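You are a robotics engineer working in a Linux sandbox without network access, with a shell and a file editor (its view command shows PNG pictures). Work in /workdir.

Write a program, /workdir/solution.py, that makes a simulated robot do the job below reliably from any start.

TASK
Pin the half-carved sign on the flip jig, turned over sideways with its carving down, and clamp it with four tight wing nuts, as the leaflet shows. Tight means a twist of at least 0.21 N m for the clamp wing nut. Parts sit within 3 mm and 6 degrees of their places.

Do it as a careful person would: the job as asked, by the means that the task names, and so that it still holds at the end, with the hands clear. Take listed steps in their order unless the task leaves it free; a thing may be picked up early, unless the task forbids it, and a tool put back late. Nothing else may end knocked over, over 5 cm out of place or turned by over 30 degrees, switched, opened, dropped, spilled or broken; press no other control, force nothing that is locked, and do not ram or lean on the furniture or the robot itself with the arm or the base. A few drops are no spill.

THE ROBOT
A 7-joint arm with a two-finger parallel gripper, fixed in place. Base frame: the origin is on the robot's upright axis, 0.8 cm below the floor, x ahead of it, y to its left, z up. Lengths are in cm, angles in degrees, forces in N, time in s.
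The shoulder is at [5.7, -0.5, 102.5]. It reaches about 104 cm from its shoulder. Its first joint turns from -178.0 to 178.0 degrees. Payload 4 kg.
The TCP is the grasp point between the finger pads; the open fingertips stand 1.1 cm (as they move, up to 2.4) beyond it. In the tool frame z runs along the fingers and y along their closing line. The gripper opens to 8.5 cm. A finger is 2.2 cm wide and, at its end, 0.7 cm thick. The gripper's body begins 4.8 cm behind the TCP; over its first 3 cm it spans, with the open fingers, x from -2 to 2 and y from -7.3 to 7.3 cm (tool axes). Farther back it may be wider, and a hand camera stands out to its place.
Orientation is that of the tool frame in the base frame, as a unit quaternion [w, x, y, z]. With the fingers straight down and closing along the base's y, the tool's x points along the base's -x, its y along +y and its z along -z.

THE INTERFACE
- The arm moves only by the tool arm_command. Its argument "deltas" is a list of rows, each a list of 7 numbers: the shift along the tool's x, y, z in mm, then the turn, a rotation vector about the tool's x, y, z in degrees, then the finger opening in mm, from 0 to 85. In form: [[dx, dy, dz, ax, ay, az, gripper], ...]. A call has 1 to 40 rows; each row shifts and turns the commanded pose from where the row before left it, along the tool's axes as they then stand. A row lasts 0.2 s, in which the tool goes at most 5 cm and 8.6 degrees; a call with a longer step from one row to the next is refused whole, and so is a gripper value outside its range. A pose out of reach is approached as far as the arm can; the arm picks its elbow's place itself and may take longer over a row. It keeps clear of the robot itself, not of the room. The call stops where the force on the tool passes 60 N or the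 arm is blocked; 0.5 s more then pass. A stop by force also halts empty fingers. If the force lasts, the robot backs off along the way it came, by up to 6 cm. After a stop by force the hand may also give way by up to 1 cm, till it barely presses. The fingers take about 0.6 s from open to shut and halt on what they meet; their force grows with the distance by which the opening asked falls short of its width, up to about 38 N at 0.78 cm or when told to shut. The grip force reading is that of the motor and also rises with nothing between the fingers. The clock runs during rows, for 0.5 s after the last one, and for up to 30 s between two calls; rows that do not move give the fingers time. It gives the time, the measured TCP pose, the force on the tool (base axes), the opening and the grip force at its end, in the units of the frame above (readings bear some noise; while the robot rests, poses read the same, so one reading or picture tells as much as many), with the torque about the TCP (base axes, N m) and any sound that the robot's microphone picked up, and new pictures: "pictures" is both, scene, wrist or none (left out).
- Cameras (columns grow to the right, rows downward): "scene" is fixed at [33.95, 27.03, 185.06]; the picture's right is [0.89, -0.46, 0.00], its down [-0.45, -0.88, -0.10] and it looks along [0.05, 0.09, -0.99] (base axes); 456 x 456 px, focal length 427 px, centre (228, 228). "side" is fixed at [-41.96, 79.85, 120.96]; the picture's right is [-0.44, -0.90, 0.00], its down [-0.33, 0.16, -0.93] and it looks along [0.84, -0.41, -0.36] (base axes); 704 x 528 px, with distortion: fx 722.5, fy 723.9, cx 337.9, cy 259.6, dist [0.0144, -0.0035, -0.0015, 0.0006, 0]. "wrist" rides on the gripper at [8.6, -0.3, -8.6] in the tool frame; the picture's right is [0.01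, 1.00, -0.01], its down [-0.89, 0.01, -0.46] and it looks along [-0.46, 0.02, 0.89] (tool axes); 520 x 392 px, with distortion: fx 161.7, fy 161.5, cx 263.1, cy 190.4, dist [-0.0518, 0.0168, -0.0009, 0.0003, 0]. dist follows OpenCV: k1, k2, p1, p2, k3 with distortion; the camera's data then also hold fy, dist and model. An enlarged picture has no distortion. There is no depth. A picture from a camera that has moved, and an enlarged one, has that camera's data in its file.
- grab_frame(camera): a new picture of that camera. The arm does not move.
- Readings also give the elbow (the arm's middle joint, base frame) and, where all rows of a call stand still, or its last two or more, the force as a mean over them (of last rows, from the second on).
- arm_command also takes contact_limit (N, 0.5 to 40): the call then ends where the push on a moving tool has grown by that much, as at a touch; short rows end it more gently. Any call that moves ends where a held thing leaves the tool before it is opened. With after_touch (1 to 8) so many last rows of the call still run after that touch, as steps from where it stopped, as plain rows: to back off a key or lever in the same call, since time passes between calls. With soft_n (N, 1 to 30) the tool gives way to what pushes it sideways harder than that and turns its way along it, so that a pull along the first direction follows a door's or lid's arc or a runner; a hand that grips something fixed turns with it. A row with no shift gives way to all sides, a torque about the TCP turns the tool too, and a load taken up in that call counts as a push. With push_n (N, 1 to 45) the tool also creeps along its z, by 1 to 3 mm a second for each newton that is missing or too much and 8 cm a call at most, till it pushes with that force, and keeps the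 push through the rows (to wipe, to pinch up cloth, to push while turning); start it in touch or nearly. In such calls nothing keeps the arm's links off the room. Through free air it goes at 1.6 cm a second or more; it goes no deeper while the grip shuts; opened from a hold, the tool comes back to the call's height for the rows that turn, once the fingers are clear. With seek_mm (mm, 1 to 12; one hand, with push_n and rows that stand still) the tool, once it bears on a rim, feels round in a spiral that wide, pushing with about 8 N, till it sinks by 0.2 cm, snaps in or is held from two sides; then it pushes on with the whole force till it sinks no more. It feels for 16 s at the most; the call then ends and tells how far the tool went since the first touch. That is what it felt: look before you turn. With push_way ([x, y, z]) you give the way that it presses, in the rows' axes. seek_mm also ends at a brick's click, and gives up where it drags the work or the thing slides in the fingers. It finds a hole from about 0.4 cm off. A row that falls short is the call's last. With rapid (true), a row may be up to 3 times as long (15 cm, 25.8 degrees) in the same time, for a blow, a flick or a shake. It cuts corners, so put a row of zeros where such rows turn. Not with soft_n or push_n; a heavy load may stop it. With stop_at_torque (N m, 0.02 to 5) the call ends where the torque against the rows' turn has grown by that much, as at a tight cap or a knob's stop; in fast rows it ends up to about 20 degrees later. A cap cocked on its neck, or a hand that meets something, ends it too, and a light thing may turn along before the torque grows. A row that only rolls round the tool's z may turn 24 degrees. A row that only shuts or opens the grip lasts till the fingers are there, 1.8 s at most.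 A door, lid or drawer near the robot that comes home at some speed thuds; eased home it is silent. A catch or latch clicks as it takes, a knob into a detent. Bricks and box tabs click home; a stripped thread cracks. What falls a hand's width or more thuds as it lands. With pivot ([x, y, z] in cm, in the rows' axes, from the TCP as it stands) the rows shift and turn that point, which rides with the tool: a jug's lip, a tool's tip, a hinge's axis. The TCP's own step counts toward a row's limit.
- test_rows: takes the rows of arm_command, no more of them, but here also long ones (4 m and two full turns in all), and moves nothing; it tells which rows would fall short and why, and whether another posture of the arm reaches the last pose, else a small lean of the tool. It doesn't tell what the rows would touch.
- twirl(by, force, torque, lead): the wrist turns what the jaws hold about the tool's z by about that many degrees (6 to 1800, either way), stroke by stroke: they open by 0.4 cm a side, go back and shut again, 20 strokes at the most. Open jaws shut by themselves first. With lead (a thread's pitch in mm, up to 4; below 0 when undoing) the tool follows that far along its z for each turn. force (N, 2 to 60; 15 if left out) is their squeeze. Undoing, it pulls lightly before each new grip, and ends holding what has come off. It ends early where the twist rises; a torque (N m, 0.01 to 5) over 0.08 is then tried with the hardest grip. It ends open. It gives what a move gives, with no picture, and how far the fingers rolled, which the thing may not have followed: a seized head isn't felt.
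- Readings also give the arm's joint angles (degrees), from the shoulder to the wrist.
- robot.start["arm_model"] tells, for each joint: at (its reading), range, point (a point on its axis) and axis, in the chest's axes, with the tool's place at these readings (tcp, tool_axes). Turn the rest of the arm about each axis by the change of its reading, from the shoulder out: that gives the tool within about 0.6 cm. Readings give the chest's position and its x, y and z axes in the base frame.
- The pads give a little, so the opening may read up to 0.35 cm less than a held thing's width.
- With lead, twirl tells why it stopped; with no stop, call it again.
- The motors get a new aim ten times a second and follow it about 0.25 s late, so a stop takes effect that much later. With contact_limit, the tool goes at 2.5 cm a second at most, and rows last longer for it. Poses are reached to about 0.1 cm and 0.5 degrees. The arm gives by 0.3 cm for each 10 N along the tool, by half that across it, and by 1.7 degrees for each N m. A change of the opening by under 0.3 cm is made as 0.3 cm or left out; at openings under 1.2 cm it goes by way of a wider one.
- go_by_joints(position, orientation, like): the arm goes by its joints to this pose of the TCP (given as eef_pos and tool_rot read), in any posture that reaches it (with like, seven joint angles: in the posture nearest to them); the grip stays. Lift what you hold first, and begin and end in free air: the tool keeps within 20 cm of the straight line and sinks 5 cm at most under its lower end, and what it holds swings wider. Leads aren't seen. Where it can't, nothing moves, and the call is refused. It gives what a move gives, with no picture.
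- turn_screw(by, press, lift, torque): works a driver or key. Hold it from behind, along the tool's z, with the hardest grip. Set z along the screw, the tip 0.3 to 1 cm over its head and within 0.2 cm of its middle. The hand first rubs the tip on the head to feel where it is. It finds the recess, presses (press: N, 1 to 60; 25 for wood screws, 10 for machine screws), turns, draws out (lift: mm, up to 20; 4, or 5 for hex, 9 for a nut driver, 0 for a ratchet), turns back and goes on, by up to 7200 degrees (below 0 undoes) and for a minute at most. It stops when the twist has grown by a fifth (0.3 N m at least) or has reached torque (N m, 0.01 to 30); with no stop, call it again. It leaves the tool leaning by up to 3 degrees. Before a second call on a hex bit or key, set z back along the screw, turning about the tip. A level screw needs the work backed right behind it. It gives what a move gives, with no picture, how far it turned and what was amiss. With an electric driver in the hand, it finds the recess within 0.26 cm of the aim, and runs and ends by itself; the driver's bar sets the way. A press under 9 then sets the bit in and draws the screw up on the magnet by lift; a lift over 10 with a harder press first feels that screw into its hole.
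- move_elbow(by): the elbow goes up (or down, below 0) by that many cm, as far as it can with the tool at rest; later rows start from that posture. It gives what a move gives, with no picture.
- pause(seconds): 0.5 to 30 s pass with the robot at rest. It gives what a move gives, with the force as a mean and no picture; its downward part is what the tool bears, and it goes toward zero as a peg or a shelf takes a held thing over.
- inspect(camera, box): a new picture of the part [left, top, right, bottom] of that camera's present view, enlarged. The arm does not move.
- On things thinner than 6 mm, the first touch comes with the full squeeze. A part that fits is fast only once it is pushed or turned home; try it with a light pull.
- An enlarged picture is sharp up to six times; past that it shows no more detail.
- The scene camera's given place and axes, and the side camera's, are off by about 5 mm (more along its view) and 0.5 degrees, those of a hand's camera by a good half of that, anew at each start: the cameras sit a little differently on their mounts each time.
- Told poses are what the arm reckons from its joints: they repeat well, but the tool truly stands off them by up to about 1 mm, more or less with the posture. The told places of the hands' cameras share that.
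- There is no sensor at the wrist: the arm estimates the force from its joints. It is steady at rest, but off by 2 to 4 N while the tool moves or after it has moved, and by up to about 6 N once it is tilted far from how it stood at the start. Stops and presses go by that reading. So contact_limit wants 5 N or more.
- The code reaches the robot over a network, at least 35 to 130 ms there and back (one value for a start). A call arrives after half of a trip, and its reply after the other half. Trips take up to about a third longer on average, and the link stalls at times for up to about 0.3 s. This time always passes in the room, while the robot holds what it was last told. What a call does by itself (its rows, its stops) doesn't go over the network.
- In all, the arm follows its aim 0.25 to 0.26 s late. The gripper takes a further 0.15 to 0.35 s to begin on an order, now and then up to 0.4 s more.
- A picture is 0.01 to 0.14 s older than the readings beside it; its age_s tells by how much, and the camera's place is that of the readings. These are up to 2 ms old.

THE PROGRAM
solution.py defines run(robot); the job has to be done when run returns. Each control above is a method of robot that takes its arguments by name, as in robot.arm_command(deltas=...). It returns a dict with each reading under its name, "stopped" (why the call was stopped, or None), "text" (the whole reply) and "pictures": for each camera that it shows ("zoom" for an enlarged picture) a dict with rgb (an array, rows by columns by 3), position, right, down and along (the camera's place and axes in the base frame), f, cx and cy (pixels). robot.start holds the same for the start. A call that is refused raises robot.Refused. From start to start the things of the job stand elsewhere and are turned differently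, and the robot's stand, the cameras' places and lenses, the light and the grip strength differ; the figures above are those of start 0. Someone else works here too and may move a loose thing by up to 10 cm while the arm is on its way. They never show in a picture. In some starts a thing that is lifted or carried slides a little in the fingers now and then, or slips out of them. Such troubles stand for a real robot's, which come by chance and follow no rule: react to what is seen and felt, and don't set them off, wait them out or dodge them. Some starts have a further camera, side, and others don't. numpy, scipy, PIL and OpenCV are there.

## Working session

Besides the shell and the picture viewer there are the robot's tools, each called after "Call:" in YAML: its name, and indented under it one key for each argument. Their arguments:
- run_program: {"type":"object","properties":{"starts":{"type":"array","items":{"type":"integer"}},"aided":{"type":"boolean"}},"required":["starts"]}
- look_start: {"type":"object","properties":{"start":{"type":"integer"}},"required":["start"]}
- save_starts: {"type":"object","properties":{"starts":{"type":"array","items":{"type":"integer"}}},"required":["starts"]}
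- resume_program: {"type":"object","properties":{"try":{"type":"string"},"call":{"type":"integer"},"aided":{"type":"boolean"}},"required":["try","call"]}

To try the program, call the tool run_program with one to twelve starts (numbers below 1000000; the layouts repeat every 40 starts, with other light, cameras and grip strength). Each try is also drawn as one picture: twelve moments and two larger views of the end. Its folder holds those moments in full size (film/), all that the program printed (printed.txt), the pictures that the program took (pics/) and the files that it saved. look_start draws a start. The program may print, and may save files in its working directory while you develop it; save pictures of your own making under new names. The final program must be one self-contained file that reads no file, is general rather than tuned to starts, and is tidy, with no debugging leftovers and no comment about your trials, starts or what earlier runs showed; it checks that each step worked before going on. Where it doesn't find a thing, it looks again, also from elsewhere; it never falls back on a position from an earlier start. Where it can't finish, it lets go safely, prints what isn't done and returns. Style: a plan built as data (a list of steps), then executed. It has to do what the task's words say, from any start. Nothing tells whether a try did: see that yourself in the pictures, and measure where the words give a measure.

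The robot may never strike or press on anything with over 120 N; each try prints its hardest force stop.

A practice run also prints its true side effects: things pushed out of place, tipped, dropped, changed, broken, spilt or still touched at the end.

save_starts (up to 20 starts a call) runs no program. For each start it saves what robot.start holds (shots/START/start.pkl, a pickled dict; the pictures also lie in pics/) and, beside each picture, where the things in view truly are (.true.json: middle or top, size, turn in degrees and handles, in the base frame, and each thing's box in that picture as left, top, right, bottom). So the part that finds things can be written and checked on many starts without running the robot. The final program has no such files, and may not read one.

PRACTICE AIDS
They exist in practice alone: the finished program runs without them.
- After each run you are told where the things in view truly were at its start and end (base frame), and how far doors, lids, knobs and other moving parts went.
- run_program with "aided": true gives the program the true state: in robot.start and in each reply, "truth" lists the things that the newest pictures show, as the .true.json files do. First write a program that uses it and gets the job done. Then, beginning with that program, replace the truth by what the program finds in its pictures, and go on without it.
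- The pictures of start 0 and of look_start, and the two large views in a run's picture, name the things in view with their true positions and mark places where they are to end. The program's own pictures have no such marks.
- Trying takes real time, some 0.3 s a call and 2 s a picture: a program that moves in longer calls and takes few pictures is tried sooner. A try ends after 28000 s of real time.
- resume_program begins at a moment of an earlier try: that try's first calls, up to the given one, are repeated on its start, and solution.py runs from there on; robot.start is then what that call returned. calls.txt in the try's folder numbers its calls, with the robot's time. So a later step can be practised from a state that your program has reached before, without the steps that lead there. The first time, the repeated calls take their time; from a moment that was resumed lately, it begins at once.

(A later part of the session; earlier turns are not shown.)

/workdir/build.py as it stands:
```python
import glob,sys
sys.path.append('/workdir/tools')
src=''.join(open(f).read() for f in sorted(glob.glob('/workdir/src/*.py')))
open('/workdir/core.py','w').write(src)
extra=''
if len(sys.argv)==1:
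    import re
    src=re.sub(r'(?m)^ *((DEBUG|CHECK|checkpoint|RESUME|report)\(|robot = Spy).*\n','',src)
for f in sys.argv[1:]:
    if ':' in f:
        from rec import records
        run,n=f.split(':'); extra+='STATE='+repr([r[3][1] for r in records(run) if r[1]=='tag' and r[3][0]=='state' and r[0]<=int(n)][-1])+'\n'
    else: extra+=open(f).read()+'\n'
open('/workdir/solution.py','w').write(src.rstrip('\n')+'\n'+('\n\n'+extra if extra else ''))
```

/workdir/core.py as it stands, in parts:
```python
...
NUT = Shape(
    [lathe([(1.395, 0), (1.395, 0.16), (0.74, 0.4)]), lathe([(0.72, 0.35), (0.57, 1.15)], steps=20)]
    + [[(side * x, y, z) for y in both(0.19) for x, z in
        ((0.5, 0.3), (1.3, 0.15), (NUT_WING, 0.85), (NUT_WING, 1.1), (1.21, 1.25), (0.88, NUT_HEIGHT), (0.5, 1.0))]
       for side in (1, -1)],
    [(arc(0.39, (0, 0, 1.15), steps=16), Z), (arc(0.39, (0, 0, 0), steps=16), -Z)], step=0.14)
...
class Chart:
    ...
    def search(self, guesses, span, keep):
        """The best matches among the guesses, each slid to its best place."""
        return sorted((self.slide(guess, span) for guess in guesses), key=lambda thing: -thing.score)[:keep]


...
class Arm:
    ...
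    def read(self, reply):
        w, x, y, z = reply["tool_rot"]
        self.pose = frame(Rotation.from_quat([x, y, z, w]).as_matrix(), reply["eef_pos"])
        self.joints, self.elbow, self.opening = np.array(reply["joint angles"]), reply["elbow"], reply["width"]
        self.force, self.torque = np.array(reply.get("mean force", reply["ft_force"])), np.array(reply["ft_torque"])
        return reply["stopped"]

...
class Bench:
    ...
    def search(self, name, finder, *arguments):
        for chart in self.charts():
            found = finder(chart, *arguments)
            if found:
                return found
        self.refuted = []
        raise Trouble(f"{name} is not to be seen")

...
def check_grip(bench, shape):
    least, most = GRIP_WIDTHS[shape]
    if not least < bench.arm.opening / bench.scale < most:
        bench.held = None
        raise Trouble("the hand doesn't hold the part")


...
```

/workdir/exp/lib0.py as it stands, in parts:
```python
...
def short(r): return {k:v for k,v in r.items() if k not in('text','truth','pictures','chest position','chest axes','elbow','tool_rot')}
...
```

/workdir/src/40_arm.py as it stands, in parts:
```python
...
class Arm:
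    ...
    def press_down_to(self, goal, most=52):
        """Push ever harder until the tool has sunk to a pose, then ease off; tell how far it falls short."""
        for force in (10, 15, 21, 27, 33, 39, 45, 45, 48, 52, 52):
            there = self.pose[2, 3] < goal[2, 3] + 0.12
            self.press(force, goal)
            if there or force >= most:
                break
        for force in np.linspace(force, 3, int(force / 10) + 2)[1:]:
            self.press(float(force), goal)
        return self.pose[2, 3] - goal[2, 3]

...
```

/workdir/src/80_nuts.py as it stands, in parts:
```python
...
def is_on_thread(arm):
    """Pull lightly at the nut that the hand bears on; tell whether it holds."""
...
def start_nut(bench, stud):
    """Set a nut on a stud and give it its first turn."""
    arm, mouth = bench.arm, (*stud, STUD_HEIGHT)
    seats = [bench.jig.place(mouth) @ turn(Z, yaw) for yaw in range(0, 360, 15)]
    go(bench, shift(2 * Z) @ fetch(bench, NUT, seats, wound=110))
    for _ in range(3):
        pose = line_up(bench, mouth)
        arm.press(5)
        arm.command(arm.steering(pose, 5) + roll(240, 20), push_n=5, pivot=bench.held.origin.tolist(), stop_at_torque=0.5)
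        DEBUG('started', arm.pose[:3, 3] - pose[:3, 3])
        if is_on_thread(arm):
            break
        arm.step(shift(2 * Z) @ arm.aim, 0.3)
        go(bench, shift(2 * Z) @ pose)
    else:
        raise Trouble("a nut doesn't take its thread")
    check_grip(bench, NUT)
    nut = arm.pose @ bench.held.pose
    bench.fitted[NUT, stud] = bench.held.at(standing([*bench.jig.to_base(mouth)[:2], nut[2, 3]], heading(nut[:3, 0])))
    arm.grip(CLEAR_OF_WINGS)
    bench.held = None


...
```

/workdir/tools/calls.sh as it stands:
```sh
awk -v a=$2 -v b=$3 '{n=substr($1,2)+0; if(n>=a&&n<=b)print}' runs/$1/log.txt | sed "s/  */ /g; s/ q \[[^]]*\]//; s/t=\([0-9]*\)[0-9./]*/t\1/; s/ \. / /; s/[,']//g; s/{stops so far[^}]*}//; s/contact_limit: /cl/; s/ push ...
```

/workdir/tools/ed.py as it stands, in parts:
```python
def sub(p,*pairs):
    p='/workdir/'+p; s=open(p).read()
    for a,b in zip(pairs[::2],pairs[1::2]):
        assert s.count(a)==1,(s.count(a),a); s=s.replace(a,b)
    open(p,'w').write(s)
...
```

```bash
cd /workdir && bash tools/calls.sh 037_start167 962 1024 170
```

```text
[962] arm 15 t1537 [46.03 19.18 84.16] F [-1.7 -1.5 1.4] M [0.36 -0.51 -0.04] w 4.24 
[963] arm 1 t1537 [46.05 19.2 84.05] F [0.1 -1.5 1.1] M [0.28 -0.2 -0.02] w 4.24 
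[964] arm 16 {stop_at_torque: 0.3} t1542 [46.04 19.18 84.1] F [-1.0 -3.3 2.2] M [0.51 -0.27 0.05] w 1.52 
[965] arm 15 t1546 [46.07 19.18 84.07] F [-0.2 0.2 0.8] M [0.02 -0.29 0.02] w 4.2 
[966] arm 1 t1547 [46.05 19.17 84.05] F [-0.2 -0.1 0.8] M [0.06 -0.3 0.02] w 4.2 
[967] arm 16 {stop_at_torque: 0.3} t1551 [46.08 19.14 84.1] F [-0.4 -2.5 4.1] M [0.47 -0.22 0.02] w 1.44 
[968] arm 15 t1555 [46.01 19.21 84.02] F [-1.1 -1.3 -0.2] M [0.24 -0.42 0.02] w 4.2 
[969] arm 1 t1556 [46.02 19.23 83.93] F [1.1 -0.9 1.1] M [0.25 -0.01 0.02] w 4.2 
[970] arm 16 {stop_at_torque: 0.3} t1561 [46.07 19.15 83.99] F [-2.2 -0.6 3.1] M [-0.02 -0.58 0.03] w 1.48 
[971] arm 15 t1564 [46.02 19.18 83.92] F [0.5 0.6 0.6] M [-0.17 -0.32 0.04] w 4.24 
[972] arm 1 t1565 [46.08 19.23 83.9] F [0.3 -1.7 3.0] M [0.26 -0.21 -0.02] w 4.24 
[973] arm 16 {stop_at_torque: 0.3} t1571 [46.06 19.15 83.87] F [0.9 -1.1 0.8] M [0.22 -0.08 0.01] w 1.4 
[974] arm 15 t1575 [46.05 19.18 83.89] F [-2.8 0.8 2.4] M [-0.08 -0.6 0.08] w 4.2 
[975] arm 1 t1576 [46.08 19.15 83.88] F [0.1 1.6 2.0] M [0.0 -0.32 0.11] w 4.2 
[976] arm 16 {stop_at_torque: 0.3} t1578 [46.13 19.22 84.19] F [0.7 -2.7 1.0] M [0.35 -0.11 -0.06] w 1.44 ! 7: the held thing left the tool; the commanded pose is 
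[977] arm 3 t1580 [46.21 19.33 84.12] F [0.7 -0.3 8.2] M [0.52 -0.05 0.06] w 1.48 
[978] arm 1 t1580 [46.09 19.33 84.08] F [-1.3 1.0 13.5] M [0.5 -0.14 -0.08] w 1.48 
[979] arm 1 t1582 [46.12 19.31 84.1] F [-3.0 4.3 20.8] M [0.27 -0.18 -0.01] w 1.16 
[980] arm 2 t1583 [46.34 19.21 84.11] F [-0.9 0.5 3.3] M [-0.03 -0.3 0.1] w 0.0 ! 1: the held thing left the tool; the commanded pose is 
[980] # TROUBLE the fingers dont find a nut on its stud
[980] # STATE trouble
[981] arm 2 t1585 [46.36 19.25 84.15] F [-0.1 -0.1 6.4] M [-0.03 -0.13 0.13] w 1.0 
[982] arm 7 t1587 [46.43 19.29 87.07] F [-0.1 -0.7 1.0] M [0.13 -0.31 -0.02] w 1.0 
[983] arm 3 t1588 [46.36 19.3 93.98] F [2.9 -2.9 2.1] M [0.4 0.22 -0.16] w 1.0 
[984] arm 2 t1589 [46.37 19.2 99.48] F [-1.1 -2.3 2.9] M [0.61 -0.42 -0.03] w 1.0 
[985] arm 3 t1590 [46.42 19.23 106.4] F [1.4 -1.5 1.3] M [0.32 -0.06 0.07] w 1.0 
[986] go_ 0 t1594 [23.72 -25.42 106.5] F [-0.6 -0.5 1.6] M [0.24 -0.34 0.01] w 1.0 
[987] arm 2 t1595 [23.88 -25.35 101.44] F [0.8 -1.2 0.8] M [0.19 -0.11 0.26] w 1.0 
[990] arm 1 t1597 [23.78 -25.41 101.5] F [1.1 1.5 1.9] M [-0.14 -0.18 0.2] w 1.0 
[993] go_ 0 t1602 [47.8 16.79 94.92] F [1.0 -0.4 -1.0] M [0.2 -0.44 0.07] w 1.0 
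[994] arm 2 t1603 [47.75 16.7 90.02] F [1.1 -1.0 0.5] M [0.18 -0.07 0.25] w 1.0 
[995] arm 1 t1604 [47.8 16.76 88.89] F [-1.1 -1.2 1.4] M [0.27 -0.52 0.02] w 1.0 
[997] arm 13 t1607 [48.48 20.94 88.89] F [-0.8 -2.5 2.3] M [0.44 -0.49 -0.06] w 1.0 
[998] # nut 0.59 [-0.02 -0.05 -0.07]
[998] # CHECK nut sc=0.59 tilt0 ERR [-0.05 0.06 0.06] -180
[999] arm 2 t1611 [48.48 20.92 88.92] F [-0.7 -2.5 2.5] M [0.48 -0.47 -0.05] w 4.2 
[1000] arm 1 t1612 [48.51 20.94 89.97] F [0.5 -0.7 1.8] M [0.28 -0.39 -0.27] w 4.2 
[1001] arm 10 t1614 [46.04 19.14 90.0] F [-1.5 -0.7 1.2] M [0.18 -0.38 0.11] w 4.2 
[1002] arm 3 t1616 [46.08 19.15 83.58] F [-0.9 -2.5 2.7] M [0.55 -0.47 0.06] w 4.2 
[1003] arm 2 t1617 [46.06 19.15 83.59] F [-1.3 -2.8 2.1] M [0.56 -0.52 0.05] w 4.2 
[1004] arm 1 t1617 [46.08 19.15 83.61] F [-0.1 -1.1 1.6] M [0.42 -0.24 0.05] w 4.2 
[1005] arm 16 {stop_at_torque: 0.3} t1619 [46.13 18.85 83.57] F [-0.9 -4.5 0.6] M [0.21 -0.4 0.15] w 1.48 ! 4: the torque grew by the amount asked; the commanded p 
[1006] arm 3 t1620 [46.0 19.31 83.59] F [1.1 -2.6 0.0] M [0.52 -0.21 0.02] w 2.28 ! 3: the held thing left the tool; the commanded pose is 
[1007] arm 1 t1621 [45.97 19.12 83.59] F [-0.2 -1.8 0.8] M [0.33 -0.35 0.0] w 1.44 
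[1008] arm 1 t1622 [46.08 19.2 83.6] F [1.4 -0.5 -0.9] M [0.11 -0.09 -0.03] w 1.44 
[1009] arm 1 t1623 [46.08 19.16 83.59] F [-1.3 -0.2 2.2] M [0.17 -0.28 0.04] w 1.44 
[1010] arm 2 t1624 [46.01 19.13 83.63] F [-2.2 -3.4 1.7] M [0.59 0.01 0.09] w 1.2 
[1011] arm 5 {push_n: 10} t1626 [46.0 19.13 83.62] F [-0.2 -2.7 10.2] M [0.47 0.01 0.27] w 1.2 
[1012] arm 5 {push_n: 10} t1627 [46.0 19.15 83.61] F [-1.4 -1.3 9.9] M [0.06 -0.03 0.46] w 1.2 
[1013] arm 5 {push_n: 14} t1629 [45.99 19.16 83.6] F [-3.6 -4.1 14.7] M [0.59 -0.36 0.64] w 1.24 
[1013] # twists [0. 0.17 0.36 0.54] 18 1.24 [-0.06 -0. 0.01]
[1014] arm 4 {push_n: 10} t1630 [45.99 19.16 83.59] F [-3.9 -4.2 9.2] M [0.6 -0.36 0.49] w 1.24 
[1015] arm 3 {push_n: 2} t1631 [46.0 19.2 83.59] F [-5.3 -2.2 2.4] M [0.21 -0.35 0.29] w 1.2 
[1015] # tight 0 0.0
[1016] arm 2 t1633 [46.0 19.2 83.59] F [-0.7 -1.0 1.4] M [0.23 -0.34 0.19] w 2.36 
[1017] arm 4 t1634 [46.11 19.3 87.03] F [-0.4 -1.2 0.5] M [0.3 -0.29 0.0] w 2.36 
[1018] arm 1 t1635 [46.14 19.21 87.13] F [0.3 -1.4 2.0] M [0.49 -0.15 0.01] w 2.36 
[1020] # whole 0.8 0.35 [ 0. 0. -0.04]
[1020] # clamp 0.85 [ 0.03 -0.01 -0.01] [ 0.17 -0.43 0.13]
[1020] # STATE screw down nut 4
[1021] arm 2 t1637 [46.13 19.21 87.11] F [-0.2 -1.2 1.7] M [0.39 -0.17 0.13] w 3.36 
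[1022] arm 6 t1639 [46.11 19.25 90.21] F [2.8 -1.4 0.7] M [0.29 0.06 -0.12] w 3.36 
[1023] arm 2 t1640 [46.09 19.22 94.01] F [0.6 -0.2 -2.1] M [0.06 -0.1 -0.04] w 3.36 
[1024] # TRUE sign [-0. 0. 0.62] 180 180 
[1024] # TRUE pin [-0.08 6.62 0.62] -115 1 
[1024] # TRUE pin [-0.07 -6.63 0.62] -154 1 
[1024] # TRUE clamp [-3.81 10.12 0.94] 0 0 
[1024] # TRUE clamp [ 3.8 10.13 0.94] 1 0 
[1024] # TRUE clamp [ 3.81 -9.97 0.94] 180 0 
[1024] # TRUE clamp [ -3.87 -10.06 0.94] 180 0 
[1024] # TRUE nut [-3.88 10.04 2.54] 11 0 
[1024] # TRUE nut [3.8 9.98 2.54] -4 0 
[1024] # TRUE nut [ 3.73 -10.04 2.54] -13 0 
[1024] # TRUE nut [-3.8 -9.98 2.54] 160 0 
```

```bash
cd /workdir && grep -h "# tight" runs/03[2-7]*/log.txt | awk '{printf "%.1f %s\n",$5,$4}' | sort -n | uniq -c | tr '\n' ';'; echo; grep -E "# (started|freedom|held|tight)" runs/037_start167/log.txt | tail -16; bash tools/calls.sh 037_start167 925 962 130;  grep -h TROUBLE runs/03[2-7]*/log.txt | cut -d' ' -f4- | cut -c1-80 | sort | uniq -c
```

```text
      6 0.0 0;     28 0.0 10;     41 0.0 11;     25 0.0 12;     21 0.0 13;      7 0.0 14;      1 0.0 15;      1 0.0 16;     13 0.0 8;     37 0.0 9;      1 0.1 10;      2 0.1 11;      1 0.1 13;
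[462] # held 0.7 [-0.03 -0.02 -0.06] 0.8
[467] # started [-0.02  0.03  0.03]
[471] # freedom 3 0.18 -5.89
[525] # tight 13 0.08
[570] # held 0.72 [ 0.01 -0.03 -0.02] 1.33
[577] # started [-0.1   0.11  0.  ]
[580] # freedom 2 0.0 -7.05
[635] # tight 13 0.0
[676] # held 0.74 [-0.05 -0.03 -0.05] 0.95
[682] # started [ 0.01 -0.05 -0.1 ]
[689] # freedom 6 0.17 -5.3
[740] # tight 13 0.0
[915] # held 0.69 [ 0.01 -0.05 -0.03] 1.18
[924] # started [-0.05 -0.05  0.05]
[929] # freedom 4 0.41 -6.3
[1015] # tight 0 0.0
[925] arm 3 t1431 [46.07 19.13 83.94] F [-0.2 -4.4 3.0] M [0.35 -0.15 0.0] w 2.76 
[926] arm 3 t1433 [46.06 19.13 83.94] F [-0.2 -4.2 1.4] M [0.35 -0.23 0.02] w 2.76 
[927] arm 3 t1434 [46.0 19.15 83.97] F [0.2 -2.9 -2.9] M [0.25 -0.13 -0.01] w 2.76 
[928] arm 3 t1435 [46.07 19.17 84.11] F [-1.8 -3.0 -4.9] M [0.23 -0.17 0.03] w 2.76 
[929] arm 3 t1436 [46.15 19.26 84.35] F [-1.0 0.2 -6.7] M [-0.09 -0.34 -0.17] w 2.76 
[929] # freedom 4 0.41 -6.3
[930] arm 1 t1437 [46.07 19.19 84.18] F [-3.1 -2.2 -3.3] M [0.14 -0.52 0.03] w 2.76 
[931] arm 2 t1439 [46.07 19.18 84.18] F [-0.5 -1.3 0.7] M [0.28 -0.31 0.16] w 4.2 
[932] arm 21 t1444 [46.14 19.24 84.41] F [0.4 -0.8 1.0] M [0.12 -0.12 0.01] w 4.2 
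[933] arm 1 t1444 [46.07 19.17 84.58] F [-0.8 -1.0 0.5] M [0.23 -0.2 -0.01] w 4.2 
[934] arm 16 {stop_at_torque: 0.3} t1449 [46.06 19.16 84.63] F [-0.6 -0.6 2.3] M [0.01 -0.29 0.02] w 1.44 
[935] arm 15 t1453 [46.04 19.22 84.55] F [-1.6 -0.7 0.2] M [0.19 -0.45 0.01] w 4.24 
[936] arm 1 t1453 [46.03 19.17 84.6] F [-0.9 -0.5 -0.3] M [0.09 -0.39 -0.08] w 4.24 
[937] arm 16 {stop_at_torque: 0.3} t1459 [46.03 19.18 84.7] F [-0.2 -2.1 3.7] M [0.13 -0.13 -0.04] w 1.48 
[938] arm 15 t1463 [46.08 19.17 84.65] F [-0.5 -1.0 2.1] M [0.02 -0.29 0.18] w 4.24 
[939] arm 1 t1464 [46.06 19.18 84.52] F [0.3 0.4 -0.8] M [0.03 -0.21 0.09] w 4.24 
[940] arm 16 {stop_at_torque: 0.3} t1468 [46.09 19.15 84.57] F [0.5 -2.9 4.9] M [0.11 -0.16 0.09] w 1.52 
[941] arm 15 t1472 [46.12 19.09 84.53] F [-0.7 -2.3 3.0] M [0.31 -0.24 0.02] w 4.2 
[942] arm 1 t1473 [46.01 19.24 84.52] F [-0.1 -1.5 0.8] M [0.26 -0.09 0.0] w 4.2 
[943] arm 16 {stop_at_torque: 0.3} t1477 [45.99 19.22 84.56] F [2.1 -2.7 3.3] M [0.31 0.0 0.05] w 1.4 
[944] arm 15 t1481 [46.11 19.25 84.51] F [-1.1 -0.7 -0.6] M [0.18 -0.41 0.04] w 4.2 
[945] arm 1 t1482 [46.03 19.13 84.45] F [0.2 -1.9 -0.7] M [0.38 -0.15 0.11] w 4.2 
[946] arm 16 {stop_at_torque: 0.3} t1486 [46.11 19.17 84.47] F [0.1 -2.2 4.9] M [0.31 -0.18 -0.02] w 1.44 
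[947] arm 15 t1490 [46.08 19.22 84.42] F [-0.1 -0.2 1.2] M [0.03 -0.22 0.04] w 4.24 
[948] arm 1 t1491 [46.06 19.21 84.34] F [0.3 -0.1 2.5] M [0.09 -0.17 0.05] w 4.24 
[949] arm 16 {stop_at_torque: 0.3} t1496 [46.09 19.15 84.44] F [0.7 -2.4 2.8] M [0.23 0.04 0.1] w 1.48 
[950] arm 15 t1500 [46.07 19.19 84.4] F [-1.9 -0.7 -0.4] M [0.08 -0.45 0.15] w 4.24 
[951] arm 1 t1500 [46.05 19.16 84.33] F [-0.7 -1.5 0.8] M [0.24 -0.3 0.12] w 4.24 
[952] arm 16 {stop_at_torque: 0.3} t1505 [46.06 19.17 84.37] F [0.6 -2.3 4.2] M [0.26 0.0 0.08] w 1.52 
[953] arm 15 t1509 [46.01 19.21 84.33] F [1.4 -0.5 0.2] M [0.06 -0.03 0.02] w 4.16 
[954] arm 1 t1509 [46.04 19.19 84.28] F [0.0 -0.5 0.3] M [0.02 -0.2 0.1] w 4.16 
[955] arm 16 {stop_at_torque: 0.3} t1514 [46.07 19.17 84.3] F [-0.5 -3.4 3.9] M [0.38 -0.38 0.05] w 1.4 
[956] arm 15 t1518 [46.11 19.21 84.18] F [0.0 0.1 2.0] M [0.15 -0.25 0.1] w 4.2 
[957] arm 1 t1519 [46.08 19.22 84.17] F [-0.2 -1.8 2.5] M [0.47 -0.23 0.02] w 4.2 
[958] arm 16 {stop_at_torque: 0.3} t1523 [46.03 19.16 84.25] F [0.4 -0.8 2.8] M [0.18 -0.14 0.05] w 1.44 
[959] arm 15 t1527 [46.1 19.15 84.23] F [0.6 0.1 0.7] M [0.0 -0.2 0.04] w 4.24 
[960] arm 1 t1528 [46.07 19.16 84.19] F [-0.8 0.4 1.6] M [-0.05 -0.38 0.07] w 4.24 
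[961] arm 16 {stop_at_torque: 0.3} t1533 [46.05 19.14 84.22] F [-0.9 -0.3 4.4] M [0.1 -0.3 0.01] w 1.48 
[962] arm 15 t1537 [46.03 19.18 84.16] F [-1.7 -1.5 1.4] M [0.36 -0.51 -0.04] w 4.24 
      3 a clamp had shifted under its nut
      9 a part is no longer where it was measured
     17 a part is not where it was seen
      1 the arm fell short of a pose
      1 the arm was stopped (stopped in row 1: the held thing left the tool; the command
      1 the fingers don't find a nut on its stud
      1 the hand doesn't hold the part
      9 the sign could not be got into a good grip
      5 there is no room for a close look
```

```bash
cd /workdir && grep -c -E "no room for a close|fell short|was stopped" runs/03[2-7]*/log.txt | grep -v ':0'; cat > /tmp/r7.py <<'EOF'
import glob,re,numpy as np
d=[]
for f in glob.glob('/workdir/runs/03[5-7]*/log.txt'):
    L=open(f).read().split('\n')
    z=lambda l: float(re.search(r'\d \[[^,]+, [^,]+, ([^\]]+)\] F',l)[1])
    for i,l in enumerate(L):
        if '# started' in l: z0=z(L[i-1])
        if '# freedom' in l: d.append(z(L[i+1])-z0)
print(np.percentile(d,[0,5,25,50,75,95,100]),len(d))
EOF
python3 /tmp/r7.py; grep -B3 -E "no room for a close|fell short|was stopped" runs/03[2-7]*/log.txt | cut -c1-260 | head -50
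```

```text
runs/032_start97/log.txt:2
runs/033_start87/log.txt:5
[-0.04 -0.01  0.    0.    0.01  0.04  0.24] 128
runs/032_start97/log.txt-[59]    . arm 4  t=82.8/134 [51.45, 5.8, 89.88] F [-3.1, -1.2, -1.6] M [0.17, -0.38, -0.07] w 0.55 q [-8, 31, -23, 96, 14, 56, -20]  
runs/032_start97/log.txt-[60]    . arm 11  t=85.6/136 [44.13, 36.26, 89.77] F [-2.1, -0.9, -0.1] M [0.07, -0.28, -0.1] w 0.0 q [26, 41, -32, 81, 24, 64, -19]  
runs/032_start97/log.txt-[61]    . arm 2  t=86.1/137 [44.05, 36.26, 89.14] F [-2.1, -0.7, 1.3] M [0.12, -0.24, 0.05] w 0.0 q [26, 42, -32, 82, 24, 64, -19] stopped in row 1: the held thing left the tool; the commanded pose is  
runs/032_start97/log.txt:[61] # TROUBLE the arm was stopped (stopped in row 1: the held thing left the tool; the commanded pose is now the measured one)
--
runs/032_start97/log.txt-[161]    . arm 4  t=195.1/232 [51.17, 13.72, 93.2] F [-3.0, 0.0, -0.3] M [-0.07, -0.21, -0.3] w 0.55 q [-34, 93, -128, 108, 84, 97, 175]  {'out of reach, approached as far as the arm can': 'row 4 (row 4: joint 7 at its end (1 is at the
runs/032_start97/log.txt-[162]    . arm 1  t=196.1/232 [51.26, 13.45, 93.04] F [-2.1, 1.3, -1.8] M [-0.2, -0.12, -0.27] w 0.55 q [-28, 100, -139, 108, 89, 110, 175]  {'out of reach, approached as far as the arm can': 'row 1 (row 1: joint 7 at its end (1 is at 
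runs/032_start97/log.txt-[163]    . arm 1  t=196.9/233 [51.3, 13.39, 92.94] F [-2.8, 1.2, -2.2] M [-0.31, -0.33, -0.38] w 0.55 q [-24, 103, -144, 108, 91, 115, 175]  {'out of reach, approached as far as the arm can': 'row 1 (row 1: joint 6, 7 at its end (1 is 
runs/032_start97/log.txt:[163] # TROUBLE the arm fell short of a pose
--
runs/033_start87/log.txt-[315]    . arm 32  t=1383.4/553 [59.33, 13.75, 92.82] F [0.9, 0.1, -2.6] M [-0.17, -0.02, -0.15] w 4.08 q [33, 24, 26, 116, -64, 15, -23]  
runs/033_start87/log.txt-[316]    . arm 12  t=1386.5/554 [92.95, 22.53, 89.99] F [-1.7, -0.1, -0.3] M [-0.36, -0.25, -0.07] w 4.08 q [19, 74, 44, 16, -49, 59, -76]  
runs/033_start87/log.txt-[317]    . arm 3  t=1388.5/555 [93.27, 22.51, 83.76] F [0.9, 0.3, -1.4] M [-0.21, -0.01, 0.03] w 4.08 q [20, 77, 42, 22, -49, 52, -72]  
runs/033_start87/log.txt:[318] # TROUBLE there is no room for a close look
--
runs/033_start87/log.txt-[372]    . go_ 0  t=1443.4/630 [93.49, 22.98, 94.88] F [0.7, -0.4, -0.5] M [-0.2, 0.0, 0.05] w 5.07 q [14, 70, 1, 15, -4, 56, -76]  
runs/033_start87/log.txt-[373]    . arm 2  t=1444.5/631 [94.47, 23.21, 90.09] F [2.2, 0.9, -1.0] M [-0.1, 0.18, -0.08] w 5.07 q [14, 74, 1, 15, -4, 52, -76]  
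runs/033_start87/log.txt-[374]    . arm 3  t=1445.8/632 [94.58, 23.22, 83.81] F [-0.3, 0.8, -1.6] M [-0.04, -0.14, -0.18] w 5.07 q [14, 77, 1, 21, -4, 43, -76]  
runs/033_start87/log.txt:[375] # TROUBLE there is no room for a close look
--
runs/033_start87/log.txt-[530]    . go_ 0  t=1593.9/861 [92.08, 22.35, 94.96] F [0.8, -0.7, -2.1] M [-0.09, -0.16, 0.17] w 7.17 q [14, 70, 2, 15, -5, 59, -80]  
runs/033_start87/log.txt-[531]    . arm 2  t=1594.9/862 [93.16, 22.44, 89.98] F [0.0, -0.6, -0.8] M [-0.04, -0.01, 0.02] w 7.17 q [14, 74, 2, 15, -5, 55, -80]  
runs/033_start87/log.txt-[532]    . arm 3  t=1596.2/862 [93.23, 22.56, 83.89] F [0.4, 2.3, -2.0] M [-0.16, -0.12, -0.16] w 7.17 q [14, 76, 2, 21, -5, 47, -80]  
runs/033_start87/log.txt:[533] # TROUBLE there is no room for a close look
--
runs/033_start87/log.txt-[587]    . go_ 0  t=1650.4/936 [92.11, 22.31, 94.91] F [1.8, 0.5, -1.5] M [-0.31, 0.14, 0.08] w 8.16 q [14, 70, 1, 13, -3, 61, -81]  
runs/033_start87/log.txt-[588]    . arm 2  t=1651.4/936 [93.17, 22.57, 90.0] F [0.5, 0.8, -0.3] M [-0.24, 0.19, -0.15] w 8.16 q [14, 74, 1, 15, -3, 55, -80]  
runs/033_start87/log.txt-[589]    . arm 3  t=1653.3/937 [93.24, 22.59, 83.88] F [0.3, 0.1, -1.0] M [-0.2, 0.18, -0.07] w 8.16 q [14, 75, 0, 22, -4, 46, -80]  
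runs/033_start87/log.txt:[590] # TROUBLE there is no room for a close look
--
runs/033_start87/log.txt-[644]    . go_ 0  t=1708.9/1012 [91.83, 22.19, 95.0] F [1.8, -0.2, -2.0] M [0.08, 0.1, -0.1] w 8.52 q [14, 69, 3, 16, -5, 59, -83]  
runs/033_start87/log.txt-[645]    . arm 2  t=1709.8/1013 [92.93, 22.5, 89.96] F [1.2, -0.3, -0.7] M [-0.07, -0.02, -0.12] w 8.52 q [14, 74, 2, 14, -5, 56, -83]  
runs/033_start87/log.txt-[646]    . arm 3  t=1711.1/1013 [93.11, 22.62, 83.84] F [-0.3, 1.6, -1.9] M [-0.3, -0.09, -0.13] w 8.52 q [14, 76, 2, 20, -5, 48, -82]  
runs/033_start87/log.txt:[647] # TROUBLE there is no room for a close look
```

```bash
cd /workdir && cat > /tmp/e6.py <<'EOF'
exec(open('/workdir/tools/ed.py').read())
sub('src/80_nuts.py',
'''        if is_on_thread(arm):
''','''        nut = arm.pose @ bench.held.pose
        if is_on_thread(arm):
''',
'''    check_grip(bench, NUT)
    nut = arm.pose @ bench.held.pose
''','''    check_grip(bench, NUT)
''')
sub('src/40_arm.py',
'''        """Push ever harder until the tool has sunk to a pose, then ease off; tell how far it falls short."""''',
'''        """Push ever harder until the tool has sunk firmly to a pose, then ease off; tell how far it falls short."""''',
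"            if there or force >= most:","            if there and force > 25 or force >= most:")
EOF
python3 /tmp/e6.py && python3 build.py exp/devbase.py
```

```text
(no output)
```

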